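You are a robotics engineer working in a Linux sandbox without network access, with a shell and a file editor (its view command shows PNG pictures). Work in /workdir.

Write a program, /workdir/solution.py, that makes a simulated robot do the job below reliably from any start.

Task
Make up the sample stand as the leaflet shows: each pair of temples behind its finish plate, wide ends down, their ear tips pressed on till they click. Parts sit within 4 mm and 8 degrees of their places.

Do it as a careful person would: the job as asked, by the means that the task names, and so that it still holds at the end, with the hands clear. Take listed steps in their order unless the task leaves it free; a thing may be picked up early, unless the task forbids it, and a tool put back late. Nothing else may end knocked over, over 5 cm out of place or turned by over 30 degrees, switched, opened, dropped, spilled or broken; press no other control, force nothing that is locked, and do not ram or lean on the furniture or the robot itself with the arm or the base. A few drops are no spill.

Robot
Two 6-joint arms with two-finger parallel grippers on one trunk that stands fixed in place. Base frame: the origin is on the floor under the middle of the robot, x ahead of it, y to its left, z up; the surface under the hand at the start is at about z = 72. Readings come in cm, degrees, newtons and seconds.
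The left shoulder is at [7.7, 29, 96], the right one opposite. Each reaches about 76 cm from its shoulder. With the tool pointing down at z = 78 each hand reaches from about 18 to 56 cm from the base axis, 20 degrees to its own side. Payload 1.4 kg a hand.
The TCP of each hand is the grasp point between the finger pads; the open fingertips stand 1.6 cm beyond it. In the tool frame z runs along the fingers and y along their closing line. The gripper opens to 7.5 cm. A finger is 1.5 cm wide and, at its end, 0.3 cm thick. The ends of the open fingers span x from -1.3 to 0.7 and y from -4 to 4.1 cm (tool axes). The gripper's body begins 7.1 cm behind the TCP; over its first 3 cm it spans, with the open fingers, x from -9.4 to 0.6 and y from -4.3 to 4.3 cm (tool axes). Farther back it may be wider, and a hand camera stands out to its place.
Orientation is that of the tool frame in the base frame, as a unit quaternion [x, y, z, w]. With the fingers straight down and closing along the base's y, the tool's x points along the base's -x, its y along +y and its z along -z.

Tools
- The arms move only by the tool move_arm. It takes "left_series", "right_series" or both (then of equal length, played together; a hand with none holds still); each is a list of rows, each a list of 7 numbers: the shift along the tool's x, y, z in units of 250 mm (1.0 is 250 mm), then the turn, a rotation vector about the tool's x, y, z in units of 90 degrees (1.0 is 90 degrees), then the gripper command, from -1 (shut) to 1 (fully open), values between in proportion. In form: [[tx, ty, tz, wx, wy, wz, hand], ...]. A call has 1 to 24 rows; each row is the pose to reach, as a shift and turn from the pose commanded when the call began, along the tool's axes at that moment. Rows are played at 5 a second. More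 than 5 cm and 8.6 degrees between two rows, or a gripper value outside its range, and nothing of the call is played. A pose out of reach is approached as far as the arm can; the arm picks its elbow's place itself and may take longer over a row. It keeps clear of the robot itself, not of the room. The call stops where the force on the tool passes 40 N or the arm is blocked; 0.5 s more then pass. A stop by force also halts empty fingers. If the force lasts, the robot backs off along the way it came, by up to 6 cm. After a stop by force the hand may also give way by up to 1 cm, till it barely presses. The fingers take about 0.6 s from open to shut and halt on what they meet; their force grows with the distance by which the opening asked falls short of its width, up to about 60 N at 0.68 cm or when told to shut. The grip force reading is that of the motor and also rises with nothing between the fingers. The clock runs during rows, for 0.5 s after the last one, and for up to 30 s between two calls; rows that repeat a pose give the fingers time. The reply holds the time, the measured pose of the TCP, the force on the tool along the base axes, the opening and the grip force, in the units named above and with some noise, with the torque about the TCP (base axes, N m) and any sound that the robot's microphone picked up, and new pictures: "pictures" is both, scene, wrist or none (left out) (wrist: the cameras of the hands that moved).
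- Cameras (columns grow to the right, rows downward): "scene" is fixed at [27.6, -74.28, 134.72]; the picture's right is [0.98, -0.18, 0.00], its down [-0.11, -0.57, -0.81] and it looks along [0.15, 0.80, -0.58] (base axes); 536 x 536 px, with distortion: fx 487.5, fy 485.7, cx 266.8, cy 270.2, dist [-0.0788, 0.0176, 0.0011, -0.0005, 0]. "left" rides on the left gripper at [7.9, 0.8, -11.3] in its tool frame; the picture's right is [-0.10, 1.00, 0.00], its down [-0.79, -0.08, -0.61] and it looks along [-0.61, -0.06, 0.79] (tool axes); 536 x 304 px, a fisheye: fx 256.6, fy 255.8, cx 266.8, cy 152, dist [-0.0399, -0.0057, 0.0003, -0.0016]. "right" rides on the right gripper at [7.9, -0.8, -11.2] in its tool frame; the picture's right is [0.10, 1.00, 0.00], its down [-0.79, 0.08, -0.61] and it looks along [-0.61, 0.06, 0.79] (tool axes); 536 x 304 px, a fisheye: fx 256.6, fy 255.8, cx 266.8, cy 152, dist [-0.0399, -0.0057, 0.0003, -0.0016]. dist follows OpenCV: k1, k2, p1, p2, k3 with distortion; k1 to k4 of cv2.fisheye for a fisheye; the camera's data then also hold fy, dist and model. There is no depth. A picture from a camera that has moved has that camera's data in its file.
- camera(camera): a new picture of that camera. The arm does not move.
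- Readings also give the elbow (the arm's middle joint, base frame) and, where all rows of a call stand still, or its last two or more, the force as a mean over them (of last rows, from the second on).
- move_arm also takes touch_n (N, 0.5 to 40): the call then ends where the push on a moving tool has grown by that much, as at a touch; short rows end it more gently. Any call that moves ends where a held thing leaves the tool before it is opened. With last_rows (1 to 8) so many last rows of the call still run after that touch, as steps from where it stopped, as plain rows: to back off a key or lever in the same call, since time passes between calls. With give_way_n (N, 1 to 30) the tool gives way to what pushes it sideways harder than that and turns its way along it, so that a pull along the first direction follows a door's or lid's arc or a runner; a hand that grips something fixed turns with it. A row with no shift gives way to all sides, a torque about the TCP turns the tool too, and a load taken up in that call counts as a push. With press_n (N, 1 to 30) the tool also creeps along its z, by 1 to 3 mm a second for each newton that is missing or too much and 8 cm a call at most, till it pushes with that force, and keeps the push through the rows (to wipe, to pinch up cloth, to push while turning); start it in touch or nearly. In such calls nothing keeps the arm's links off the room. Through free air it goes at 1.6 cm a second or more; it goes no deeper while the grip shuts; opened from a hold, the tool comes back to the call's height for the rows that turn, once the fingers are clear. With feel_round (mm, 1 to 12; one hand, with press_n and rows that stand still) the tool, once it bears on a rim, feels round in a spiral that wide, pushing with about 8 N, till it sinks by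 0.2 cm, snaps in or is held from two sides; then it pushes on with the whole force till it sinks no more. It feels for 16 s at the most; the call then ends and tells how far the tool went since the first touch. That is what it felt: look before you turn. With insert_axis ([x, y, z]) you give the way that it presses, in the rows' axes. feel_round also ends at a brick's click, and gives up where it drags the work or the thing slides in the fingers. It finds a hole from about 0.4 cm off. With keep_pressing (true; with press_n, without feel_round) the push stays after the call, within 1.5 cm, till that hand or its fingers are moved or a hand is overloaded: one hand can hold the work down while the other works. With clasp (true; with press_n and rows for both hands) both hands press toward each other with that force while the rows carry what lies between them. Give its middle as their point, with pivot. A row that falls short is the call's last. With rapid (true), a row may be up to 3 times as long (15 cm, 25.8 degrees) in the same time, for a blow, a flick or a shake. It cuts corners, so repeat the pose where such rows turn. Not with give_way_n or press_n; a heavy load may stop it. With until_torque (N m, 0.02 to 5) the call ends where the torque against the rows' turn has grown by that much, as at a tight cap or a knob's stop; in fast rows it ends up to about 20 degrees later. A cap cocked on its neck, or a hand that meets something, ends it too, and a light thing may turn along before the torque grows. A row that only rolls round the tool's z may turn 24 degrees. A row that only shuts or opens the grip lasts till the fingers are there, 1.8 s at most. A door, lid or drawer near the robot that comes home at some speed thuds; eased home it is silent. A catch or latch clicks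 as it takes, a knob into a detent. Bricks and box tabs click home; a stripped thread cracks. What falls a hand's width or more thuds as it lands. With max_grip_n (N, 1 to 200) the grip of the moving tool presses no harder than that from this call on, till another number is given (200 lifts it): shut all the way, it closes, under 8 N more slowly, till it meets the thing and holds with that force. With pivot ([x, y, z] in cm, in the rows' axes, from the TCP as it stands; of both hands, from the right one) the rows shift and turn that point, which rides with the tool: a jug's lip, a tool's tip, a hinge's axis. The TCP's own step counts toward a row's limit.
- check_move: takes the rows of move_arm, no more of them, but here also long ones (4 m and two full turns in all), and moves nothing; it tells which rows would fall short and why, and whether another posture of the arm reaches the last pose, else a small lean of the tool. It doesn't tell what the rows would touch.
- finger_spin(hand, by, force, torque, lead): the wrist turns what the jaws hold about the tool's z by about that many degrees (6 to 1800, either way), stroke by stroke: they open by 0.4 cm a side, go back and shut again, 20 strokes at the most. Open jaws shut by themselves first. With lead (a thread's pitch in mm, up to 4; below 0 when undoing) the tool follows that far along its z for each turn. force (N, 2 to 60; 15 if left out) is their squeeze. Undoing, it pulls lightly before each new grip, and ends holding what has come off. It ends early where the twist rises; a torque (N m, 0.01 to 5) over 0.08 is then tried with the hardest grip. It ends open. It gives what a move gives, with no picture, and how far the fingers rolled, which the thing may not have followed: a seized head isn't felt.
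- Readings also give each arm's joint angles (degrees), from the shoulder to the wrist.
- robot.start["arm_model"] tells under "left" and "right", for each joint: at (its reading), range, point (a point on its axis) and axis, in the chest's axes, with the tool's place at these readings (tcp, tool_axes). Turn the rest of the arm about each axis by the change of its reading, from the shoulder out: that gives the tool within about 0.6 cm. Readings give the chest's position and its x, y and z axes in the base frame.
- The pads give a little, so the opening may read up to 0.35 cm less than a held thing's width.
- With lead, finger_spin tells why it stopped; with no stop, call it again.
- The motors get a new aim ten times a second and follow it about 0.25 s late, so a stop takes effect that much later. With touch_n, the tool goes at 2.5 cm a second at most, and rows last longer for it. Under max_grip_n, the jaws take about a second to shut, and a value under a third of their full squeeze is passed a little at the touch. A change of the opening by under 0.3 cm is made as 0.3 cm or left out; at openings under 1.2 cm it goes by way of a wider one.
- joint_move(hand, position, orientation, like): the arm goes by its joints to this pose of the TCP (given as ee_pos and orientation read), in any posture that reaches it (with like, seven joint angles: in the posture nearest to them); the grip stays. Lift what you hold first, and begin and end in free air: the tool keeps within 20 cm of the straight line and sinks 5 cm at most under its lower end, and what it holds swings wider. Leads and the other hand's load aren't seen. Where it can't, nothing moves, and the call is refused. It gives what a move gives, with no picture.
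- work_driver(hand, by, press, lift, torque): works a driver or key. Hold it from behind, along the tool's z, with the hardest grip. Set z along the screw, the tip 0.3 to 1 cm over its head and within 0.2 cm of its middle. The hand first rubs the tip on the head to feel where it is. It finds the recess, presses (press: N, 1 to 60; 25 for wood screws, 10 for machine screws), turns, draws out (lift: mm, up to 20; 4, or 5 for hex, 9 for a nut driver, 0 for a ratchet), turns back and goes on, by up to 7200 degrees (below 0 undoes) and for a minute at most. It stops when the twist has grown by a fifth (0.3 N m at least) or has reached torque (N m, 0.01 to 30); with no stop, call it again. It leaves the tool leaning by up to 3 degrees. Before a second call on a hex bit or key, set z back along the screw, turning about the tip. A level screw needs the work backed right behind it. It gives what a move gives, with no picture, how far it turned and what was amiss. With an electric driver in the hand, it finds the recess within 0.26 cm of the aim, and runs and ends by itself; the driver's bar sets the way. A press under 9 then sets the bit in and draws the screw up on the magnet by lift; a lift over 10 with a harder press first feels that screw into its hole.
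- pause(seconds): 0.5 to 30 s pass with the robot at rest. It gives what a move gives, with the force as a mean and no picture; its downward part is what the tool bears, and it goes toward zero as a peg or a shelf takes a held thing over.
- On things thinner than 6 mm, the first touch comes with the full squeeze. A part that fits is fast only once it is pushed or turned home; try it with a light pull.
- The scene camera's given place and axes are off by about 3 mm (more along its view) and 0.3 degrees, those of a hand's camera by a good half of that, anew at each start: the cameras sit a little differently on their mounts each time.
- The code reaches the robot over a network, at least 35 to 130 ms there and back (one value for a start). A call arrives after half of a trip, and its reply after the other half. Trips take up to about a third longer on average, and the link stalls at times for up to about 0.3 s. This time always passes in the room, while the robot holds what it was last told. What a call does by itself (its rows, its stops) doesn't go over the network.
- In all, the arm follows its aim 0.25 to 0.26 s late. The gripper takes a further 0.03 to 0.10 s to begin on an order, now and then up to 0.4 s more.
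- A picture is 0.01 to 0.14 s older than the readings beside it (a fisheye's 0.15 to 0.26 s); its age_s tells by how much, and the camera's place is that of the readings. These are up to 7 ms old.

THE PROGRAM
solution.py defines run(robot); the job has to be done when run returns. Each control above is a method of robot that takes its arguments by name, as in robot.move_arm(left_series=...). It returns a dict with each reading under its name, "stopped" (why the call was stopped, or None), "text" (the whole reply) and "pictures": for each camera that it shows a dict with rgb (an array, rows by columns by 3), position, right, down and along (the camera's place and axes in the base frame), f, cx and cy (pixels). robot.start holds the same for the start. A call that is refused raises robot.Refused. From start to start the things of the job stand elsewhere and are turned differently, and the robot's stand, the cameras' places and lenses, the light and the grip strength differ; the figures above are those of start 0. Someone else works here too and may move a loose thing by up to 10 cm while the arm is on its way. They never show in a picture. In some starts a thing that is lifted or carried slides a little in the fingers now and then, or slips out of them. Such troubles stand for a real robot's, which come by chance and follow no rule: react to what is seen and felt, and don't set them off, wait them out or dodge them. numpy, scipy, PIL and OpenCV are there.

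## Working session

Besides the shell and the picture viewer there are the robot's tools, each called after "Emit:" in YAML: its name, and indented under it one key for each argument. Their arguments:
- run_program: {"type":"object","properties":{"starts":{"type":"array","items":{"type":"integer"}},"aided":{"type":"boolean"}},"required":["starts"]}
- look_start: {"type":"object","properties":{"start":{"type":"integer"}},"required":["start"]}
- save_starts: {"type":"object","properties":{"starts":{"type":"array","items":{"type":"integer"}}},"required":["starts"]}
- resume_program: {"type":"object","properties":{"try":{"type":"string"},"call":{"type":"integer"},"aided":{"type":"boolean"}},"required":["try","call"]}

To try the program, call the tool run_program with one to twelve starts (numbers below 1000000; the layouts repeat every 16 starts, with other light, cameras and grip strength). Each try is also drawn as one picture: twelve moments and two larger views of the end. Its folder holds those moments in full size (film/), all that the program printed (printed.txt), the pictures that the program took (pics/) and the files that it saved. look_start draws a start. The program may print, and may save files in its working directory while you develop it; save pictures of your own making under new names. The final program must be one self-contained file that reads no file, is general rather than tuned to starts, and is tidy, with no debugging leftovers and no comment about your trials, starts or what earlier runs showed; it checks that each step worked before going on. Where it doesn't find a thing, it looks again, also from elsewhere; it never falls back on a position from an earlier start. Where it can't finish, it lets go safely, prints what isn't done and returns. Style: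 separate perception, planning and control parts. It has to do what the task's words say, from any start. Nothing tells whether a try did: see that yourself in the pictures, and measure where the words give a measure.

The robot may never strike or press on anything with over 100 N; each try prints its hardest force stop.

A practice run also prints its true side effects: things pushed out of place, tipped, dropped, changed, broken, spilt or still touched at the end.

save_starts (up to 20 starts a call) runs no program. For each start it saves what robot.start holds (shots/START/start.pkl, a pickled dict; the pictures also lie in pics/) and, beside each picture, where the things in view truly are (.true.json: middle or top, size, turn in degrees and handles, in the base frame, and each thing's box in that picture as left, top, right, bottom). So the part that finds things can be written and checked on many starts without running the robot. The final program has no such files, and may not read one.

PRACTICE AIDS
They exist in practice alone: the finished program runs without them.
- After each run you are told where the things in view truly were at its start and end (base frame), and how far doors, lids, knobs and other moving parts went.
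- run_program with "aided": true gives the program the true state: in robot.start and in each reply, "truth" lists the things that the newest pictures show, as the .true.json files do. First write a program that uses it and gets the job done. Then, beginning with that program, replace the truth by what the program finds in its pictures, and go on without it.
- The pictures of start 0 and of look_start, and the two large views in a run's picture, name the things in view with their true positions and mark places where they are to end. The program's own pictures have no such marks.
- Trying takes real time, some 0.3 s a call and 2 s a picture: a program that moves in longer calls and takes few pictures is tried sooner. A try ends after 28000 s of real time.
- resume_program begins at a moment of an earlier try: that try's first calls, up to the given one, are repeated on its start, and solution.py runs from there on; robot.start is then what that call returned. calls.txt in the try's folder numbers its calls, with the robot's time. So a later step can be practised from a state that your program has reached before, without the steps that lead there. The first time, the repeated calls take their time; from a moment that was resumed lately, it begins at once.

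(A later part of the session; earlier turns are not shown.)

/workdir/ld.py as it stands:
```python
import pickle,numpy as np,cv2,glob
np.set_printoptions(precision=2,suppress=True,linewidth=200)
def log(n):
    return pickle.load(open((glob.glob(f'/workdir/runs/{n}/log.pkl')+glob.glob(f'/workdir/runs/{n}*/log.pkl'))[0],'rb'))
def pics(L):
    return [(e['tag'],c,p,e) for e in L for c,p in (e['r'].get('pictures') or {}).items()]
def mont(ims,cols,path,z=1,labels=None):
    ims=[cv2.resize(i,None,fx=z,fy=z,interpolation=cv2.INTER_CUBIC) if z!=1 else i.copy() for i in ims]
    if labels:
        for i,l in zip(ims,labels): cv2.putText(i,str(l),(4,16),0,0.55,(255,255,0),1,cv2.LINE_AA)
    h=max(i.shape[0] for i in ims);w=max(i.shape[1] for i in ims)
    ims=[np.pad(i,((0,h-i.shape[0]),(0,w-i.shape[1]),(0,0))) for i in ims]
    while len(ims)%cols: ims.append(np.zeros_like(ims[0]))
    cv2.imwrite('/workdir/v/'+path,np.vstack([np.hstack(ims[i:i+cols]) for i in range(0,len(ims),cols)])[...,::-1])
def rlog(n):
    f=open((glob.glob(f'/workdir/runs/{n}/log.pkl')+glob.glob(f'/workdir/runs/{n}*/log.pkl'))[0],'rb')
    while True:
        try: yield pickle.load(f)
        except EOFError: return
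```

```bash
cd /workdir && grep -n -A40 'PICK gold plate' runs/027_start67/dev.txt | cut -c1-200 | head -60; echo; grep -A60 'PICK gold plate' runs/027_start77/dev.txt | cut -c1-200 | head -70
```

```text
451:[782 1122s] PICK gold plate right hand, yaw 90, pitch 52, depth 1.15
452-  785 r sta 51,50/82 pla 42,32/64 | mv [1.5 0.5 0.3] 65/40 53/54 45/64 T-e [ 0.3 -0.6  0. ] tilt 0(0) z 73.2
453-  787 r sta 51,50/78 pla 57,64/54 | mv [-0.1 -0.1 -0.1] 66/42 52/53 45/63 T-e [ 0.5 -0.8  0.1] tilt 0(0) z 73.2
454-  789 r sta 39,32/94 pla 45,23/113 | mv [0.7 1.2 0.2] 69/36 T-e [ 0.3 -1.6  0.1] tilt 0(0) z 73.2
455-  791 r sta 44,38/92 pla 49,27/112 | mv [ 0.8 -0.3 -0.2] 65/36 T-e [ 0.3 -2.2  0.1] tilt 0(1) z 73.2
456-  796 r sta 51,50/77 pla 67,78/47 | mv [ 0.1  0.2 -0.2] 67/66 T-e [ 0.1 -2.1  0.3] tilt 1(2) z 75.6
457-[796 1140s] picked w 3.87 off [0.02 0.01 0.02] [-0.1  -2.22 -0.04]
458-[796 1140s] PLACE gold plate stand [-10.8  -2.6   2. ] gold
459-  804 r sta 40,35/313 tem 54,38/183 pla 63,63/4 | mv [-1.8 -0.9 -5.1] 5/66 T-e [ 0.5  0.3 -4.6] tilt 2(2) z 77.5
460-Trying again: the gold plate is not to be seen where it should be
461-[807 1166s] PLACE gold plate stand [-10.8  -2.6   2. ] gold
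462-  810 r sta 40,39/355 tem 50,40/179 | mv [ 0.1 -1.4 -1.2] 4/66 T-e [-0.4 -0.1 -0.2] tilt 1(1) z 75.9
463-Trying again: the gold plate is not to be seen where it should be
464-[814 1178s] PLACE gold plate stand [-10.8  -2.6   2. ] gold
465-  817 r sta 40,39/342 tem 50,39/178 | mv [0.4 0.2 0.2] 6/66 T-e [ 0.3  3.1 -1.3] tilt 0(4) z 76.2
466-Trying again: the gold plate is not to be seen where it should be
467-[821 1190s] PLACE gold plate plate rack [-2.7  2.   1.2] None
468-  825 r sta 50,50/68 pla 58,59/33 | mv [3.3 2.5 5.4] 66/66 T-e [-0.  -3.3  0.3] tilt 1(2) z 75.9
469-  826 l sta 48,44/239 ear 50,47/190 pla 44,44/85 | mv [-1.1  2.9 -2. ] 78/70 T-e [ 0.  -2.6  0.5] tilt 1(2) z 75.9
470-  828 r sta 51,49/86 pla 35,30/75 | mv [-0.3  0.5 -0. ] 59/44 T-e [ 0.2 -2.8 -0.2] tilt 3(2) z 74.4
471-  829 l sta 48,44/238 ear 48,42/162 pla 46,47/69 | mv [-0.1  0.4  0.2] 75/59 T-e [ 0.2 -2.8 -0.3] tilt 3(2) z 74.4
472-  836 r sta 51,48/80 pla 44,41/76 | mv [-0.3 -0.3  0.2] 58/41 T-e [ 0.3 -2.5  0.5] tilt 1(1) z 74.3
473-  837 l sta 50,45/236 ear 44,33/157 pla 41,41/58 | mv [-0.1  0.3  0.2] 74/61 T-e [ 0.3 -2.5  0.5] tilt 1(2) z 74.3
474-  844 r sta 52,49/81 pla 44,42/76 | mv [-0.1  0.  -0.3] 54/41 T-e [ 0.6 -2.5  0.7] tilt 1(2) z 74.3
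475-  845 l sta 49,44/236 ear 51,48/157 pla 39,40/58 | mv [-0.   0.3  0.2] 76/62 T-e [ 0.5 -2.6  0.6] tilt 1(2) z 74.3
476-  848 r sta 51,49/81 pla 45,44/77 | mv [-0.1 -0.1  0.1] 58/41 T-e [ 0.7 -2.3  0.7] tilt 1(3) z 74.2
477-  849 l sta 50,45/234 ear 50,47/156 pla 38,38/58 | mv [0.  0.1 0.1] 75/62 T-e [ 0.7 -2.3 -0.3] tilt 1(3) z 74.2
478-  856 r sta 52,50/80 pla 45,45/74 | mv [ 0.2  0.1 -0.1] 61/41 T-e [ 0.8 -1.6  0.2] tilt 1(3) z 74.3
479-  857 l sta 50,44/234 ear 48,39/157 pla 38,37/58 | mv [0.1 0.4 0.1] 76/62 T-e [ 0.8 -2.   0. ] tilt 1(3) z 74.3
480-  860 r sta 49,49/80 pla 46,45/76 | mv [-0.4 -0.  -0.1] 63/41 T-e [ 0.9 -1.3  0.4] tilt 1(3) z 74.3
481-  861 l sta 49,44/234 ear 49,43/156 pla 38,38/58 | mv [-0.1  0.2  0.1] 75/61 T-e [ 1.  -1.5  0.4] tilt 1(3) z 74.3
482-  868 r sta 50,47/83 pla 43,43/75 | mv [-0.   0.3 -0.1] 61/41 T-e [ 0.3 -1.7  0.1] tilt 1(2) z 74.3
483-  869 l sta 50,45/234 ear 51,46/153 pla 39,39/60 | mv [0.  0.3 0.1] 73/60 T-e [ 0.3 -2.  -0. ] tilt 1(2) z 74.3
484-   hover [0. 0.] gap [ 0.27  1.23  0.25 -0.58 -2.47  0.48] foot [-0.15  0.09  0.46]
485-   q [ 23.  46. 101. -10. 124.  32.]
486-  873 r sta 47,41/81 pla 42,41/76 | mv [-0.2  0.3  0.8] 65/37 T-e [ 0.1 -1.6  0.1] tilt 2(1) z 74.0
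487-  874 l sta 50,45/234 ear 52,47/154 pla 43,45/53 | mv [-0.   0.2  0.1] 78/61 T-e [ 0.1 -1.9 -0.1] tilt 2(2) z 74.0
488-   dip False foot [-0.06  0.46  0.12]
489-  877 r sta 44,35/90 pla 42,38/83 | mv [-0.2 -0.7 -1. ] 56/42 T-e [-0.2 -1.7 -0.1] tilt 2(1) z 74.0
490-  878 l sta 50,45/234 ear 50,44/143 pla 47,48/64 | mv [-0.   0.3  0.1] 65/52 T-e [-0.2 -1.8 -0.2] tilt 2(1) z 74.0
491-  882 r sta 45,38/88 pla 41,38/82 | mv [-0.2  0.1  0.2] 66/36 T-e [-0.  -1.6  0.8] tilt 3(1) z 74.1
--
503:[896 1274s] PICK gold plate right hand, yaw 90, pitch 52, depth 1.15
504-  899 r sta 50,49/79 pla 40,48/53 | mv [-0.5  2.5 -0.1] 65/42 52/54 45/64 T-e [ 0.5 -2.4  0. ] tilt 0(0) z 73.2
505-  902 r sta 52,49/77 pla 45,37/59 | mv [ 0.2  0.3 -0.1] 63/42 51/54 42/64 T-e [ 0.6 -2.7  0.1] tilt 0(0) z 73.2
506-  904 r sta 41,35/97 ear 95,95/9 pla 42,20/113 | mv [-0.2  0.8  0.1] 73/36 T-e [ 0.3 -3.5  0.2] tilt 0(0) z 73.2
507-  907 r sta 43,37/92 pla 46,24/113 | mv [ 0.  -0.2  0.1] 63/36 T-e [ 0.3 -3.6  0.2] tilt 0(0) z 73.2
508-  912 r sta 51,51/74 pla 62,69/43 | mv [-0.  -0.3 -0.2] 62/68 T-e [ 0.2 -2.8  0.4] tilt 1(2) z 75.7
509-[912 1293s] picked w 3.87 off [ 0.08  0.01 -0.03] [-0.57 -1.69 -0.29]
510-[912 1293s] PLACE gold plate stand [-10.8  -2.6   2. ] gold
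511-  921 r sta 41,40/368 tem 50,39/183 | mv [-1.4 -4.  -6.1] 6/70 T-e [-0.5  2.9  2.4] tilt 4(3) z 75.3
512-Trying again: the gold plate is not to be seen where it should be
513-[925 1324s] PLACE gold plate stand [-10.8  -2.6   2. ] gold
514-  928 r sta 40,38/332 tem 49,38/178 | mv [ 1.1 -0.6 -0. ] 7/69 T-e [0.2 1.6 0.9] tilt 1(2) z 75.9
515-Trying again: the gold plate is not to be seen where it should be
516-Not done: gold plate too many attempts failed
517-Giving up: too many attempts failed
518-[933 1349s] END cpu 137

[719 1074s] PICK gold plate right hand, yaw 90, pitch 52, depth 1.15
  722 r sta 83,83/24 pla 48,36/73 | mv [ 1.4 -1.9  0.3] 65/40 42/54 46/64 T-e [ 0.8 -1.2  0.1] tilt 0(1) z 73.2
  724 r sta 82,82/29 pla 53,39/75 | mv [0.2 0.1 0.1] 64/40 39/54 48/62 T-e [ 1.3 -1.2  0.2] tilt 0(1) z 73.2
  726 r sta 29,29/37 ear 79,90/24 pla 34,29/86 | mv [ 1.  -0.9  0.7] 66/34 T-e [ 2.  -2.   0.1] tilt 0(1) z 73.2
  729 r sta 27,20/38 ear 81,89/22 pla 39,31/86 | mv [0.6 0.4 0. ] 67/34 T-e [ 2.4 -2.3  0.1] tilt 0(1) z 73.2
  732 r sta 82,93/30 pla 54,39/75 | mv [-0.5 -0.3 -0.7] 65/48 T-e [ 2.8 -0.7  0.6] tilt 1(2) z 75.4
[732 1095s] picked w 3.87 off [ 0.02  0.   -0.22] [0.58 1.99 0.99]
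[732 1095s] PLACE gold plate stand [10.8 -2.6  2. ] black
  738 r sta 46,43/405 tem 18,18/11 ear 65,60/201 pla 48,53/69 | mv [-2.3 -1.6 -1.2] 23/66 T-e [ 0.6  0.6 -0.4] tilt 2(2) z 76.2
  739 l sta 56,53/321 ear 48,47/63 pla 40,34/91 | mv [1.7 3.5 0.1] 72/38 T-e [ 0.6 -0.2 -0.4] tilt 2(2) z 76.2
  741 r sta 49,47/399 tem 19,19/11 ear 66,61/201 pla 48,53/64 | mv [ 0.5 -0.3  0. ] 13/66 T-e [ 0.1  0.3 -0.6] tilt 2(0) z 75.3
  742 l sta 56,54/319 ear 48,45/47 pla 39,34/90 | mv [ 0.1 -0.4  0. ] 67/38 T-e [ 0.1 -0.1 -0.6] tilt 2(0) z 75.3
  746 r sta 49,47/399 tem 10,10/11 ear 66,61/201 pla 45,50/62 | mv [0.3 0.  0.2] 13/65 T-e [ 0.1  0.3 -0.2] tilt 1(1) z 75.2
  747 l sta 57,55/314 ear 48,50/45 pla 38,35/89 | mv [-0.1 -0.5  0. ] 69/38 T-e [ 0.  -0.1 -0.1] tilt 1(0) z 75.2
   hover [0. 0.] gap [ 0.5  -1.34 -0.04 -0.04 -0.09  0.03] foot [-0.23  0.04  0.41]
   q [ 46.  55.  79.  19. 132.  50.]
  750 r sta 51,49/392 tem 9,9/10 ear 61,58/201 pla 33,35/47 | mv [ 0.5 -0.2 -0. ] 7/43 T-e [ 0.1 -0.1 -0.4] tilt 1(0) z 74.0
Trying again: the gold plate is not to be seen where it should be
[754 1133s] PLACE gold plate stand [10.8 -2.6  2. ] black
  757 r sta 47,42/397 tem 16,16/9 ear 64,60/201 pla 41,45/69 | mv [ 0.7 -1.5 -0.3] 19/66 T-e [ 0.  -0.4 -0.3] tilt 1(1) z 76.4
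  758 l sta 56,51/450 tem 94,94/14 ear 54,51/121 pla 33,28/36 | mv [-1.1 -3.6 -0.4] 73/45 T-e [ 0.   0.  -0.3] tilt 1(1) z 76.4
  760 r sta 50,48/396 tem 17,17/10 ear 64,59/201 pla 45,49/64 | mv [-0.8  0.8  0.3] 11/66 T-e [ 0.3  0.2 -0.1] tilt 2(1) z 75.1
  761 l sta 57,53/440 tem 94,94/14 ear 55,51/115 pla 33,29/37 | mv [ 0.2 -0.1 -0.2] 70/43 T-e [ 0.3  0.2 -0.1] tilt 2(1) z 75.1
  765 r sta 50,48/393 tem 15,15/6 ear 65,60/201 pla 41,45/62 | mv [-0.   0.1 -0. ] 14/66 T-e [ 0.3  1.2 -0.3] tilt 1(1) z 75.2
  766 l sta 57,53/434 tem 95,95/14 ear 54,52/116 pla 31,29/34 | mv [ 0.1  0.  -0. ] 72/45 T-e [ 0.3  1.1 -0.4] tilt 1(2) z 75.2
   hover [0. 0.] gap [-0.38 -0.39 -0.11  0.01  0.85  0.41] foot [-0.2   0.1   0.44]
   q [ 45.  55.  78.  21. 132.  52.]
  770 r sta 52,51/387 tem 20,20/6 ear 63,58/201 pla 30,31/58 | mv [-0.   0.4  0.1] 6/44 T-e [ 0.1  0.4 -0.8] tilt 1(1) z 74.1
Trying again: the gold plate is not to be seen where it should be
[774 1161s] PLACE gold plate stand [10.8 -2.6  2. ] black
  777 r sta 46,42/395 tem 17,17/7 ear 63,60/201 pla 42,45/69 | mv [ 1.  -2.2 -0.6] 20/66 T-e [-0.1  0.   0.1] tilt 1(1) z 76.3
  778 l sta 56,53/341 ear 64,56/52 pla 40,30/85 | mv [0.1 0.1 0.6] 65/37 T-e [-0.1 -0.4  0. ] tilt 1(1) z 76.3
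  782 r sta 50,47/399 tem 19,19/11 ear 64,59/201 pla 40,43/64 | mv [-0.1  0.8 -0. ] 13/66 T-e [ 0.7  0.2 -0.7] tilt 2(0) z 75.2
  783 l sta 59,57/333 ear 63,63/27 pla 39,30/87 | mv [ 0.1 -0.2 -0.3] 69/36 T-e [ 0.7 -0.2 -0.8] tilt 2(0) z 75.2
  785 r sta 50,48/397 tem 9,9/10 ear 64,57/201 pla 42,46/61 | mv [-0.2 -0.   0. ] 14/66 T-e [0.  0.3 0. ] tilt 1(1) z 75.1
  786 l sta 61,59/328 ear 59,59/18 pla 39,26/85 | mv [ 0.1 -0.3 -0.1] 64/36 T-e [ 0.   0.1 -0.1] tilt 1(1) z 75.0
  791 r sta 49,48/393 tem 11,11/8 ear 65,59/201 pla 44,47/61 | mv [-0.1 -0.1  0.3] 15/66 T-e [ 0.6  0.1 -0.4] tilt 1(1) z 75.1
  792 l sta 61,59/327 ear 50,50/20 pla 39,30/85 | mv [ 0.  -0.2 -0. ] 64/37 T-e [ 0.6 -0.2 -0.4] tilt 1(1) z 75.1
   hover [0. 0.] gap [ 0.98 -0.72  0.2   0.08  0.31  0.36] foot [-0.17  0.    0.34]
   q [ 46.  55.  78.  20. 133.  51.]
  797 r sta 52,50/388 tem 7,7/7 ear 60,56/201 pla 31,32/38 | mv [ 0.5 -0.4 -0.1] 9/44 T-e [ 1.   0.4 -0.7] tilt 1(1) z 74.0
Trying again: the gold plate is not to be seen where it should be
[801 1192s] PLACE gold plate plate rack [-2.7  2.   1.2] None
[803 1199s] NO VANTAGE
  804 r sta 82,82/28 pla 54,39/75 | mv [-0.8  1.3  0.5] 64/48 T-e [-0.3  0.6  0.4] tilt 1(3) z 75.3
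  806 r sta 76,76/34 ear 94,94/7 pla 29,23/89 | mv [0.8 0.8 0.4] 67/36 T-e [ 0.4 -0.1  0.2] tilt 1(2) z 74.1
  808 r sta 76,76/31 ear 95,95/5 pla 29,18/83 | mv [ 0.  -0.2  0.1] 71/36 T-e [ 0.5 -0.5  0.8] tilt 2(1) z 74.2
   hover [0. 0.] gap [ 0.83  0.02  0.45  0.09 -0.81 -0.04] foot [-0.05  0.04  0.27]
   q [ 24.  63.  71.   1. 115.  21.]
  812 r sta 68,68/26 ear 91,91/7 pla 29,17/83 | mv [-0.1  0.   0.3] 76/34 T-e [0.5 0.1 0.6] tilt 3(0) z 74.0
   dip False foot [-0.15  0.51  0.08]
  815 r sta 68,68/34 ear 87,91/21 pla 33,24/88 | mv [ 0.1  0.2 -0.3] 74/34 T-e [ 0.6 -0.4  0.9] tilt 2(1) z 73.9
  821 r sta 78,78/29 ear 94,94/5 pla 31,15/82 | mv [0.  0.1 0.1] 76/38 T-e [ 0.3 -0.8  0.6] tilt 3(1) z 74.4
   hover [-0.    0.05] gap [ 0.91 -1.02 -0.29 -0.22 -0.07 -0.07] foot [-0.16  0.15  0.49]
   q [ 24.  62.  72.  -2. 115.  21.]
  825 r sta 62,62/27 ear 91,91/13 pla 29,19/83 | mv [0.1 0.  0.5] 76/32 T-e [ 0.3 -0.3  0.7] tilt 4(1) z 74.0
   dip False foot [-0.12  0.43  0.08]
  828 r sta 59,59/35 ear 86,90/23 pla 36,28/87 | mv [ 0.2  0.5 -1. ] 76/33 T-e [ 0.4 -0.2  1.1] tilt 2(1) z 73.9
  830 r sta 71,71/32 ear 92,92/8 pla 33,19/82 | mv [0.6 0.3 0.4] 75/36 T-e [ 1.1 -0.9  0.5] tilt 3(1) z 74.3
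   hover [-0.27 -0.12] gap [ 0.04 -0.92  0.02 -0.51 -0.04 -0.42] foot [-0.42  0.01  0.4 ]
   q [ 24.  62.  73.  -3. 115.  21.]
```

View /workdir/start0/pics/000_scene.png

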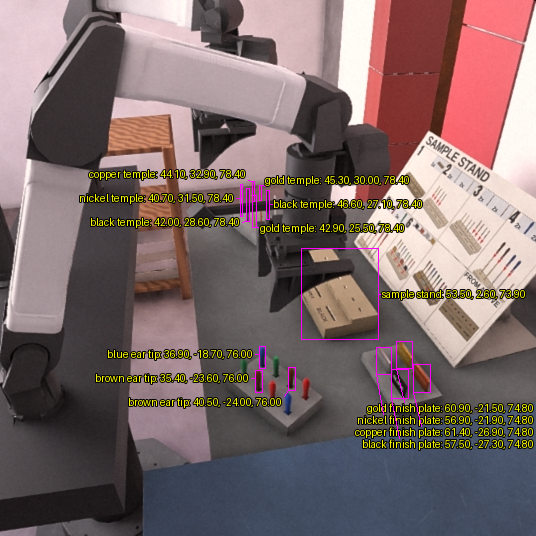

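```bash
cd /workdir && cat ov.py t22.py t24.py off.py t23.py; python ov.py 027_start67:804,810 027_start77:741,750
```

```text
import sys,glob,cv2,numpy as np
from ld import mont
# ov.py run:n,n run:n ... -> v/a.png (central crops)
ims=[];lab=[];full='-f' in sys.argv
for a in sys.argv[1:]:
    if a[0]=='-': continue
    r,ns=a.split(':');d=(glob.glob('/workdir/runs/'+r)+glob.glob('/workdir/runs/'+r+'*'))[0]
    for n in ns.split(','):
        im=cv2.imread(d+'/o%04d.jpg'%int(n))[...,::-1]
        ims.append(np.ascontiguousarray(im if full else im[60:,290:790]));lab.append(r[-7:]+':'+n)
mont(ims,2 if full else 3 if len(ims)!=4 else 4,'a.png',.75 if full else 1,lab)
from ld import *
import sys
# t22.py run:n,n -> raw pictures (rotated) v/a.png
ims=[];lab=[]
for a in sys.argv[1:]:
    r,ns=a.split(':');ns=[int(x) for x in ns.split(',')];n=-1
    for e in rlog(r):
        if e['call']=='event': continue
        n+=1
        if n in ns:
            for c,p in (e['r'].get('pictures') or {}).items():
                ims.append(np.ascontiguousarray(np.array(p['rgb'])[::-1,::-1]));lab.append(r[-7:]+':%d'%n)
        if n>=max(ns): break
mont(ims,2,'a.png',1.5,lab)
from off import *
name=sys.argv[1];ns=[int(x) for x in sys.argv[2].split(',')];ims=[];lab=[];R=int(sys.argv[3]) if len(sys.argv)>3 else 50
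for n,W,pic,subj,r,last,T0 in replay(name,max(ns)):
    if n in ns:
        p=subj[0];z=500//(2*R);im=overlay(W,pic,[p,W.stand,*subj[1:]],z)[::-1,::-1]
        c=W.pixels(pic,apply(p.world,[[0,0,min(p.kind.length/2,1.6)]]))[0].astype(int);im=np.pad(im,((R*z,R*z),(R*z,R*z),(0,0)))
        ims.append(np.ascontiguousarray(im[c[1]*z:(c[1]+2*R)*z,c[0]*z:(c[0]+2*R)*z][::-1,::-1]));lab.append(n)
        eye=W.cameras[pic.name].world[:3,3];s=unit(p.world[:3,3]-eye)
        m=W.belief.sensitivity(p,W.cameras[pic.name],p.world[None,:3,3],s[None]);e=err(last,p,W)
        print(n,pic.name,'dist %.1f'%np.linalg.norm(p.world[:3,3]-eye),'sd along sight %.2f'%np.sqrt(m@W.belief.covariance@m.T)[0,0],'err along',None if e is None else round(e@s,2),'local',p.local[:3,3],turn_of(p.local),'offs',W.tools[pic.name].offsets)
mont(ims,3,'a.png',1,lab)
"""offline replay of the filter events of a run"""
import os;os.environ['OMP_NUM_THREADS']='1';os.environ['OPENBLAS_NUM_THREADS']='1'
import glob,sys,pickle,time
from ld import *
for _f in sorted(glob.glob('/workdir/src/*.py'))+['/workdir/dev/layouts.py']: exec(compile(open(_f).read(),_f,'exec'))
_s=open('/workdir/dev/dbg.py').read();exec(_s[_s.index('def overlay'):_s.index('REC=None')])
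def replay(name,upto=10**9,on_move=None):
    """yields (n,W,pic,subjects,support,reply,T0) after each track"""
    W=World();F=W.belief.frames;pic=None;last=None;n=-1;arms={}
    class R: pass
    def dec(x):
        if x[0]=='F': return F[x[1]]
        if x[0]=='S':
            for s in W.seats:
                if s.frame is F[x[2]] and np.allclose(s.local[:2,3],x[3][:2]): return s
            return Seat(TIP,F[x[2]],x[3],x[4],x[5])
        return {'P':lambda:pic,'W':lambda:W,'B':lambda:W.belief,'L':lambda:[dec(y) for y in x[1]],'V':lambda:x[1]}[x[0]]()
    for e in rlog(name):
        if e['call']!='event':
            n+=1;last=e['r']
            if n>upto: return
            if n==0: R.start=last;arms={h:Arm(R,W,h) for h in SIDES}
            for h in SIDES:
                if h+'_series' in e['kw'] or e['kw'].get('hand')==h:
                    arms[h].take_in(last)
                    if on_move: on_move(n,h,W,e)
            continue
        for f,k in zip(W.fixtures,e['known']): f.known=k
        a=[dec(x) for x in e['a']]
        if e['name']=='receive': pic=W.receive(a[1],last['pictures'][a[1]]);continue
        fn=getattr(globals()[e['cls']],e['name']) if e['cls'] else globals()[e['name']]
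        T0=W.tools[pic.name].world if pic else None
        try: r=fn(*a,**e['k'])
        except Trouble as t: r=t
        if e['name']=='track': yield n,W,pic,(a[2] if len(a)>2 else []),r,last,T0
def err(r,part,W):
    c=apply(part.world,[0,0,part.kind.length/2]);T=[t for t in r.get('truth',[]) if part.colour in t['name'] and part.kind.name in t['name']]
    if not T: return None
    S=[t for t in r['truth'] if t['name']=='sample stand']
    if S: c=c+np.array(S[0]['centre'])-W.stand.world[:3,3]-1.9*Z
    t=min(T,key=lambda t:np.linalg.norm(c-t['centre']))
    return np.array(t['centre'])-c
from off import *
import collections
# stats of T-e for held parts near their seat, by kind, after helper look
name=sys.argv[1];S=collections.defaultdict(list);prev=None;sup=collections.defaultdict(list)
for n,W,pic,subj,r,last,T0 in replay(name,int(sys.argv[2]) if len(sys.argv)>2 else 10**9):
    if isinstance(r,dict):
        for f in W.fixtures:
            if f in r and r[f].count>100: sup[f.name[:4]].append(r[f].mean)
    if not subj or not isinstance(subj[0],Part): continue
    p=subj[0]
    if p.seat is None and p.parent.side!=pic.name:
        e=err(last,p,W)
        if e is not None and np.linalg.norm(e)<1.2: S[p.kind.name[:3]+' '+p.colour].append(np.r_[10*e@W.stand.world[:3,:3],100*r[p].mean if isinstance(r,dict) and p in r else 0])
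print(name,{k:round(float(np.mean(v)),2) for k,v in sup.items()})
for k,v in S.items(): v=np.array(v);print('  %-12s n%3d mean %s rms %s'%(k,len(v),v.mean(0).round(1),np.sqrt((v[:,:3]**2).mean(0)).round(1)))
```

View /workdir/v/a.png

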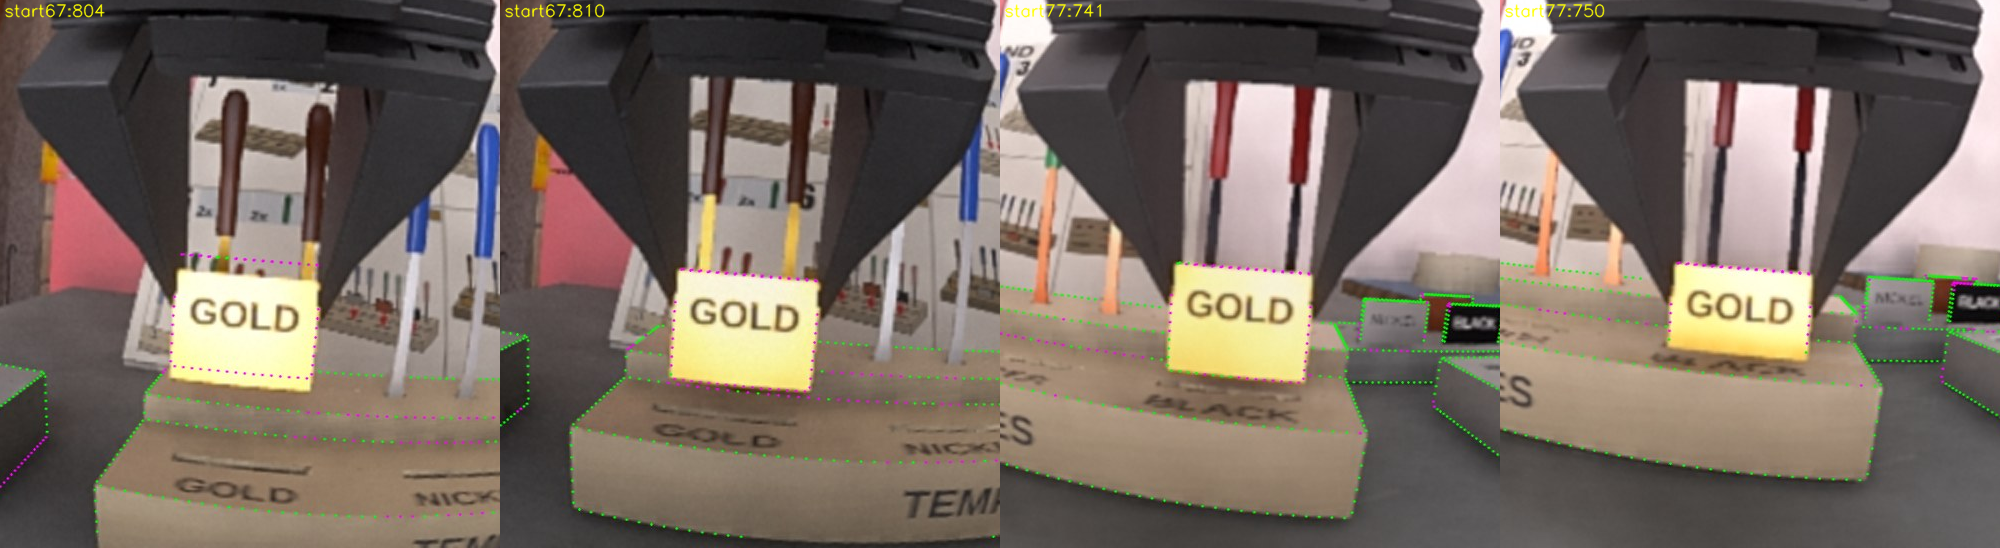

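```bash
cd /workdir && grep -A400 'PICK black plate' runs/027_start70/dev.txt | cut -c1-200 | sed -e 's/ sta [0-9]*,[0-9]*\/[0-9]*//; s/ tem [0-9]*,[0-9]*\/[0-9]*//; s/ ear [0-9]*,[0-9]*\/[0-9]*//; s/ pla [0-9]*,[0-9]*\/[0-9]*//' | head -130
```

```text
[999 1417s] PICK black plate right hand, yaw 0, pitch -36, depth 1.15
  1003 r | mv [ 3.1 -0.1  0.8] 57/54 45/64 54/64 T-e [ 1.9 -0.2  0. ] tilt 0(0) z 73.2
  1005 r | mv [0.2 0.4 0.1] 60/54 51/64 53/64 T-e [ 2.  -0.3  0. ] tilt 0(0) z 73.2
  1007 r | mv [ 0.2 -0.1  0. ] 54/54 T-e [ 2.  -0.3  0. ] tilt 0(0) z 73.2
  1010 r | mv [-0.2  0.2 -0.3] 84/23 T-e [ 2.9 -0.3  0.2] tilt 0(2) z 75.6
[1010 1434s] picked w 0.20 off [-0.04  0.14  0.01] [-1.22 -0.77 -2.18]
[1010 1434s] PLACE black plate stand [10.8 -2.6  2. ] black
  1017 r | mv [ 0.2 -3.9 -1.3] 68/9 T-e [-1.1 -2.5  0.9] tilt 2(1) z 76.6
  1018 l | mv [3.  1.9 1.1] 72/46 T-e [-0.8 -2.6  0.1] tilt 2(1) z 76.6
  1020 r | mv [ 0.  -0.5  0.2] 69/9 T-e [-0.5 -2.9  0.6] tilt 3(0) z 75.5
  1021 l | mv [ 0.2  0.3 -0. ] 60/55 T-e [-0.3 -3.3  0.8] tilt 3(0) z 75.5
  1027 r | mv [-0.1 -0.  -0.1] 63/9 T-e [-0.2 -2.9  0.2] tilt 4(1) z 75.2
  1028 l | mv [0.1 0.1 0. ] 59/56 T-e [-0.2 -3.2  0.2] tilt 4(1) z 75.2
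  1030 r | mv [ 0.1 -0.3  0. ] 49/10 T-e [-0.8 -3.2  0. ] tilt 4(0) z 75.1
  1031 l | mv [ 0.2 -0.1 -0.1] 52/46 T-e [-0.8 -3.1  0.9] tilt 4(1) z 75.1
  1034 r | mv [ 0.3 -0.6  0.3] 53/10 T-e [-0.7 -2.9  1.4] tilt 4(1) z 75.3
  1035 l | mv [0.  0.2 0. ] 63/46 T-e [-0.8 -3.1  0.8] tilt 4(0) z 75.3
  1037 r | mv [ 0.2 -0.2  0.2] 57/23 T-e [-0.5 -3.3  1. ] tilt 4(1) z 75.3
  1038 l | mv [0.  0.2 0.1] 62/56 T-e [-0.5 -3.5  0.8] tilt 4(1) z 75.3
   hover [0. 0.] gap [ 0.99  0.8  -0.05  0.2   0.19 -0.11] foot [ 0.04 -0.18  0.42]
   q [ 72.  50.  92.  35. 125. -87.]
  1042 r | mv [-2.8  2.5  0.5] 66/22 T-e [-0.7 -3.   0.9] tilt 4(2) z 74.8
  1043 l | mv [ 0.1 -0.   0.1] 61/30 T-e [-1.  -3.   0.9] tilt 4(2) z 74.8
   dip False foot [-0.06  0.1  -0.  ]
  1046 r | mv [-0.2 -0.7 -0.7] 68/23 T-e [-0.  -2.9  0.8] tilt 3(0) z 75.3
  1047 l | mv [ 0.  0. -0.] 63/46 T-e [-0.2 -2.9  0.7] tilt 3(0) z 75.3
  1051 r | mv [ 0.3 -0.  -0.1] 64/9 T-e [ 0.1 -3.   0. ] tilt 5(1) z 75.2
  1052 l | mv [0.1 0.1 0.1] 57/46 T-e [ 0.  -3.2  0.1] tilt 5(1) z 75.2
   hover [0.1  0.01] gap [-0.01  0.41  0.05 -0.1   0.16 -0.2 ] foot [ 0.09 -0.19  0.39]
   q [ 72.  50.  91.  35. 125. -86.]
  1056 r | mv [-1.7  1.3  0.9] 63/21 T-e [-0.8 -3.1  0.2] tilt 4(2) z 74.8
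  1057 l | mv [ 0.1 -0.   0.1] 54/29 T-e [-1.1 -3.1  0.5] tilt 4(2) z 74.8
   dip False foot [-0.02  0.09 -0.05]
  1060 r | mv [-0.5 -0.1 -0.7] 76/9 T-e [-0.1 -2.9  0.3] tilt 3(1) z 75.2
  1061 l | mv [ 0.1  0.  -0. ] 62/46 T-e [-0.3 -3.   0.1] tilt 3(1) z 75.2
  1068 r | mv [-0.   0.3  0. ] 73/9 T-e [-0.7 -3.5  0.4] tilt 5(2) z 75.1
  1069 l | mv [ 0. -0.  0.] 53/56 T-e [-0.8 -3.7  0.4] tilt 5(2) z 75.1
  1072 r | mv [ 0.3 -0.3  0.1] 57/23 T-e [-0.7 -3.7  0.2] tilt 5(1) z 75.1
  1073 l | mv [ 0.  -0.   0.1] 60/56 T-e [-0.7 -3.6  1.3] tilt 5(2) z 75.1
  1080 r | mv [ 0.2 -0.2  0.2] 55/9 T-e [-0.  -3.3  1.4] tilt 5(2) z 75.1
  1081 l | mv [0.1 0.  0. ] 56/56 T-e [-0.1 -3.3  2.2] tilt 5(2) z 75.1
  1088 r | mv [ 0.  -0.3  0.4] 54/9 T-e [ 0.3 -3.3  1.7] tilt 4(2) z 75.3
  1089 l | mv [ 0.1  0.1 -0.1] 61/46 T-e [-0.  -3.4  0.7] tilt 4(2) z 75.3
  1096 r | mv [-0.1  0.1 -0.3] 64/9 T-e [-0.2 -3.6  1.1] tilt 5(2) z 75.1
  1097 l | mv [ 0.  -0.1  0. ] 54/56 T-e [-0.2 -3.6  1.8] tilt 5(2) z 75.1
   hover [-0.11 -0.03] gap [-0.55 -0.44  0.63  0.18  1.37  0.25] foot [-0.13 -0.2   0.22]
   q [ 72.  51.  91.  36. 126. -85.]
  1101 r | mv [-2.6  2.3  1.1] 77/9 T-e [-0.3 -3.6  1.5] tilt 5(4) z 74.8
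  1102 l | mv [ 0.   0.  -0.1] 60/30 T-e [-0.8 -3.5  1.3] tilt 5(4) z 74.8
   dip False foot [-0.18  0.   -0.03]
Trying again: the black plate did not go in
[1107 1555s] PLACE black plate stand [10.8 -2.6  2. ] black
  1110 r | mv [-0.2 -0.5 -0.6] 41/22 T-e [-1.1 -1.8 -0.9] tilt 0(1) z 76.5
  1111 l | mv [-1.   0.2  0.1] 57/53 T-e [-1.2 -2.1 -0.9] tilt 0(1) z 76.5
  1113 r | mv [ 0.9 -0.4 -0.1] 43/22 T-e [-0.6 -1.2 -0. ] tilt 1(1) z 75.4
  1114 l | mv [-0.2  0.4 -0. ] 52/53 T-e [-0.6 -1.2 -0.6] tilt 1(1) z 75.4
  1118 r | mv [ 0.1 -0.1 -0.1] 43/22 T-e [-0.9 -1.2 -1.2] tilt 1(1) z 74.9
  1119 l | mv [-0.  0. -0.] 43/52 T-e [-0.9 -1.4 -0.1] tilt 1(1) z 74.9
   hover [0. 0.] gap [ 0.16 -0.41  0.96  0.03 -0.29  0.2 ] foot [ 0.01 -0.1   0.11]
   q [ 72.  52.  90.  38. 126. -89.]
  1121 r | mv [ 0.6 -0.1  0.3] 53/18 T-e [-1.2 -1.8  0.2] tilt 1(1) z 74.1
  1122 l | mv [-0.1  0.   0. ] 38/26 T-e [-1.2 -1.9  0.3] tilt 1(1) z 74.1
   dip True foot [ 0.03  0.06 -0.63]
  1124 r | mv [-0.6  0.   0.3] 55/18 T-e [-0.6 -1.1  0.4] tilt 2(0) z 74.0
  1125 l | mv [-0.1  0.   0. ] 32/26 T-e [-0.8 -1.1  0.5] tilt 2(0) z 74.0
   home foot [ 0.06  0.01 -0.75]
  1128 r | mv [ 0.5 -0.5 -0.2] 47/52 T-e [-0.1 -1.  -0. ] tilt 0(0) z 74.0
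[1128 1576s] placed [-0.31 -0.2   0.09] cpu 194
[1128 1576s] PICK copper plate right hand, yaw 180, pitch 24, depth 1.15
  1132 r | mv [-0.1  0.1  1.7] 63/64 37/45 71/50 T-e [ 1.3  0.2 -0. ] tilt 0(0) z 73.2
  1135 r | mv [-0.5  0.1 -0.2] 64/64 42/46 69/50 T-e [1.2 0.5 0. ] tilt 0(1) z 73.2
  1137 r | mv [ 0.6 -0.9 -0.2] 60/64 T-e [1.2 0.6 0. ] tilt 0(1) z 73.2
  1139 r | mv [0.2 0.5 0. ] 62/64 T-e [1.  0.7 0. ] tilt 0(1) z 73.2
  1142 r | mv [-0.  -0.  -0.3] 73/54 T-e [-0.   1.1  0.3] tilt 2(2) z 75.5
[1142 1598s] picked w 0.20 off [ 0.05  0.09 -0.  ] [-1.87  0.17 -1.78]
[1142 1598s] PLACE copper plate stand [ 3.6 -2.6  2. ] copper
  1146 r | mv [-0.1  1.4 -0.5] 75/56 T-e [-0.5  0.1  0.3] tilt 1(2) z 76.5
  1147 l | mv [-1.9 -0.3  0.1] 68/72 T-e [-0.  -0.2 -0.2] tilt 1(1) z 76.5
  1149 r | mv [0.  0.4 0.5] 72/55 T-e [0.1 0.7 0. ] tilt 1(1) z 75.8
  1150 l | mv [-0.3  0.2  0.1] 63/70 T-e [-0.2  0.4 -0.2] tilt 1(0) z 75.8
  1155 r | mv [ 0.1 -0.1  0.1] 70/55 T-e [-0.1 -0.4 -0.5] tilt 1(0) z 75.2
  1156 l | mv [-0.1  0.   0.1] 59/70 T-e [-0.1 -0.4 -1. ] tilt 1(0) z 75.2
  1159 r | mv [-0.1  0.1 -0.5] 59/55 T-e [-0.4  0.  -0.4] tilt 1(1) z 75.2
  1160 l | mv [-0.1  0.1  0.1] 60/70 T-e [-0.4 -0.1 -0.5] tilt 1(1) z 75.2
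   hover [0. 0.] gap [ 1.16 -0.55 -0.16  0.19 -0.66  0.3 ] foot [-0.01 -0.22  0.45]
   q [ 50.  51.  75.  46. 112.  70.]
  1164 r | mv [-0.2  0.4  0.5] 63/35 T-e [-0.4 -0.4 -0.1] tilt 1(1) z 74.6
  1165 l | mv [ 0.  -0.1  0. ] 59/50 T-e [-0.6 -0.5  0.5] tilt 1(1) z 74.6
   dip False foot [ 0.09 -0.04 -0.12]
  1168 r | mv [-0.1 -0.6 -0.4] 67/55 T-e [-0.3 -0.3 -1. ] tilt 1(1) z 75.1
  1169 l | mv [ 0.   0.1 -0. ] 67/70 T-e [-0.5 -0.4 -1. ] tilt 1(1) z 75.1
  1175 r | mv [0.2 0.4 0.2] 62/55 T-e [-0.4  0.2 -0.1] tilt 1(0) z 75.1
  1176 l | mv [-0.   0.1  0. ] 63/70 T-e [-0.5  0.1  0. ] tilt 1(0) z 75.1
   hover [-0.02  0.04] gap [ 0.89 -0.1   0.    0.23 -0.04 -0.15] foot [-0.05 -0.14  0.4 ]
   q [ 50.  50.  77.  45. 112.  70.]
  1180 r | mv [0.  0.1 0.6] 60/35 T-e [-0.3  0.3 -0.7] tilt 1(0) z 74.6
  1181 l | mv [ 0.  -0.1 -0.1] 62/50 T-e [-0.4  0.2 -0.3] tilt 1(0) z 74.6
   dip False foot [ 0.02 -0.03 -0.14]
  1184 r | mv [-0.  -0.2 -0.7] 65/55 T-e [-0.2  0.1 -0.2] tilt 1(1) z 75.0
  1185 l | mv [ 0.1 -0.  -0.1] 62/70 T-e [-0.4 -0.  -0.2] tilt 1(0) z 75.0
  1188 r | mv [ 0.1  0.1 -0. ] 69/55 T-e [-0.1 -0.1 -0.5] tilt 1(0) z 75.0
  1189 l | mv [-0.   0.1  0. ] 66/70 T-e [-0.2 -0.2 -0.3] tilt 1(0) z 75.0
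   hover [0.17 0.05] gap [ 0.53  0.94  0.23  0.22 -0.32 -0.43] foot [ 0.12 -0.05  0.33]
   q [ 50.  50.  77.  45. 112.  69.]
  1193 r | mv [0.3 0.2 0.8] 61/35 T-e [-0.6 -0.4 -0.4] tilt 1(0) z 74.5
  1194 l | mv [ 0.  -0.1 -0. ] 57/50 T-e [-0.6 -0.5 -0.1] tilt 1(0) z 74.5
   dip False foot [ 0.07 -0.06 -0.15]
Trying again: the copper plate did not go in
[1199 1671s] PLACE copper plate stand [ 3.6 -2.6  2. ] copper
  1202 r | mv [-0.4 -0.3 -0.7] 72/54 T-e [3.  0.3 1.8] tilt 1(1) z 76.3
  1203 l | mv [ 3.9 -1.  -0.9] 73/59 T-e [0.7 0.  0.5] tilt 1(0) z 76.3
  1205 r | mv [-0.3  0.3  0. ] 66/57 T-e [0.1 0.4 0.4] tilt 1(1) z 75.5
  1206 l | mv [0.  0.1 0.1] 73/58 T-e [-0.1  0.4 -0.4] tilt 1(1) z 75.5
  1209 r | mv [-0.2 -0.4 -0.3] 68/56 T-e [ 0.1 -0.2  0.5] tilt 1(1) z 75.3
  1210 l | mv [ 0.  -0.  -0.1] 76/58 T-e [ 0.1 -0.2 -0.1] tilt 1(1) z 75.3
  1212 r | mv [-0.3 -0.1 -0.1] 61/55 T-e [-0.  -0.3  0.4] tilt 0(1) z 75.3
  1213 l | mv [ 0.1 -0.  -0. ] 75/71 T-e [ 0.3 -0.3 -0. ] tilt 0(1) z 75.3
   hover [0. 0.] gap [ 0.01  0.71 -0.34  0.45  0.19  0.21] foot [-0.11 -0.19  0.5 ]
   q [ 50.  50.  75.  46. 111.  70.]
  1217 r | mv [-0.3  0.1  0.3] 62/35 T-e [ 0.2 -0.1  0.5] tilt 1(1) z 74.7
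  1218 l | mv [0.  0.1 0.1] 72/51 T-e [ 0.5 -0.2  0.9] tilt 1(1) z 74.7
   dip False foot [-0.06 -0.07 -0.15]
  1221 r | mv [-1.4  0.4 -1. ] 67/55 T-e [-0.2  0.4 -0.4] tilt 1(1) z 75.0
  1222 l | mv [ 0.2  0.1 -0.1] 71/58 T-e [-0.2  0.5 -1.2] tilt 1(0) z 75.0
  1226 r | mv [-0.2 -0.1 -0.2] 65/55 T-e [-0.5 -0.3 -0.5] tilt 0(1) z 75.1
  1227 l | mv [ 0.1 -0.1 -0.1] 70/71 T-e [-0.3 -0.3 -0.7] tilt 0(1) z 75.1
  1232 r | mv [-0.1 -0.2 -0.1] 66/55 T-e [-0.5 -0.  -0.7] tilt 0(1) z 75.1
  1233 l | mv [ 0.1 -0.1 -0. ] 72/71 T-e [-0.4  0.  -0.9] tilt 0(1) z 75.1
   hover [ 0.01 -0.01] gap [0.21 1.21 0.04 0.5  0.21 0.43] foot [-0.08 -0.12  0.39]
   q [ 50.  51.  75.  46. 111.  70.]
```

```bash
cd /workdir && cat > sh.sh <<'EOF'
#!/bin/bash
# sh.sh RUN PATTERN AFTER [BEFORE]: compact dev.txt
grep -m1 -B${4:-0} -A$3 "$2" runs/$1*/dev.txt | cut -c1-220 | sed -E 's/ (sta|tem|ear|pla) [0-9]+,[0-9]+\/[0-9]+//g; s/\| mv \[[^]]*\]//'
EOF
chmod +x sh.sh; ./sh.sh 027_start72 'PICK gold plate' 40
```

```text
[896 1318s] PICK gold plate right hand, yaw 90, pitch 56, depth 1.15
  899 r  73/36 52/54 57/64 T-e [-1.2 -2.7  0. ] tilt 0(0) z 73.2
  901 r  72/38 51/54 59/63 T-e [-0.6 -2.5  0.1] tilt 0(0) z 73.2
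  903 r  - T-e [ 1.2 -3.3  0.1] tilt 5(0) z 73.2
  907 r  - T-e [ 1.2 -3.1  0.1] tilt 5(0) z 73.2
  910 r  70/68 T-e [ 0.2 -0.1 -0. ] tilt 5(2) z 76.0
[910 1338s] picked w 3.89 off [ 0.11 -0.03 -0.25] [ 0.86 -1.58 -0.33]
[910 1338s] PLACE gold plate stand [-10.8  -2.6   2. ] gold
   heard thud call 912
Trying again: stopped in row 10 (right hand): the held thing left the tool; the commanded pose is now the measured one
[916 1354s] PLACE gold plate stand [-10.8  -2.6   2. ] gold
[919 1366s] DROP gold plate 0.0 [{'name': 'gold finish plate', 'centre': [65.8, -25.3, 75.8], 'size': [4.0, 0.3, 3.2], 'yaw': -117.0, 'tilt': 73, 'foot_top_z': [73.4, 78.1]}]
Trying again: the gold plate has left the fingers
Trying again: no gold plate can be brought to its place
Trying again: no gold plate can be brought to its place
Trying again: no gold plate can be brought to its place
Not done: gold plate too many attempts failed
[931 1385s] PICK nickel plate right hand, yaw 90, pitch 48, depth 1.15
  935 r  52/54 54/64 64/54 T-e [ 1.5 -1.3  0.1] tilt 0(1) z 73.2
  938 r  51/54 55/64 64/56 T-e [ 1.5 -1.2  0.1] tilt 0(1) z 73.2
  940 r  60/54 T-e [ 1.6 -1.1  0.2] tilt 0(2) z 73.2
  945 r  63/54 T-e [ 1.7 -1.   0.3] tilt 0(2) z 73.2
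  948 r  68/67 T-e [ 1.6 -0.5 -0. ] tilt 1(1) z 75.5
[948 1410s] picked w 3.86 off [-0.08  0.05 -0.17] [-1.11  0.05  0.07]
[948 1410s] PLACE nickel plate stand [-3.6 -2.6  2. ] nickel
  952 r  67/66 T-e [-0.6 -0.2 -0.5] tilt 2(2) z 75.8
  953 l  31/43 T-e [-0.6 -0.4 -0.3] tilt 2(2) z 75.8
  955 r  65/66 T-e [-0.8 -0.1 -0.1] tilt 4(1) z 75.2
  956 l  15/43 T-e [-0.8 -0.3 -0.2] tilt 4(1) z 75.2
  963 r  65/66 T-e [-0.7  0.6 -0.2] tilt 3(1) z 75.3
  964 l  16/43 T-e [-0.6  0.2 -0.3] tilt 3(1) z 75.3
  971 r  65/66 T-e [-0.1 -0.2 -0.5] tilt 3(1) z 75.1
  972 l  18/43 T-e [ 0.  -0.6 -0.6] tilt 3(1) z 75.1
  978 r  64/66 T-e [-0.6 -0.1 -0.8] tilt 3(1) z 75.2
  979 l  18/43 T-e [-0.5 -0.4 -0.7] tilt 3(1) z 75.2
   hover [0. 0.] gap [-0.27  1.72 -0.24  0.2   0.28  0.12] foot [0.02 0.17 0.47]
   q [ 34.  63.  61.  13. 112.  22.]
  981 r  54/44 T-e [-0.3 -0.1 -0.5] tilt 3(0) z 74.1
  982 l  17/17 T-e [-0.3 -0.2 -0.6] tilt 3(0) z 74.1
   dip True foot [ 0.1   0.02 -0.64]
  984 r  53/44 T-e [-0.3  0.1 -0.5] tilt 3(1) z 74.1
```

```bash
cd /workdir && python ov.py 027_start72:901,903,910 027_start70:1164,1165,1042; grep -E '^ *(90[0-9]|91[0-3])\b' runs/027_start72/calls.txt | cut -c1-200
```

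```text
900 1326.7 s move_arm
901 1326.8 s camera
902 1329.2 s move_arm
903 1329.3 s camera
904 1331.3 s move_arm
905 1332.5 s move_arm
906 1333.8 s move_arm
907 1333.8 s camera
908 1335.8 s move_arm
909 1338.2 s move_arm
910 1338.3 s camera
911 1343.7 s move_arm
912 1347.2 s move_arm
913 1349.5 s move_arm
```

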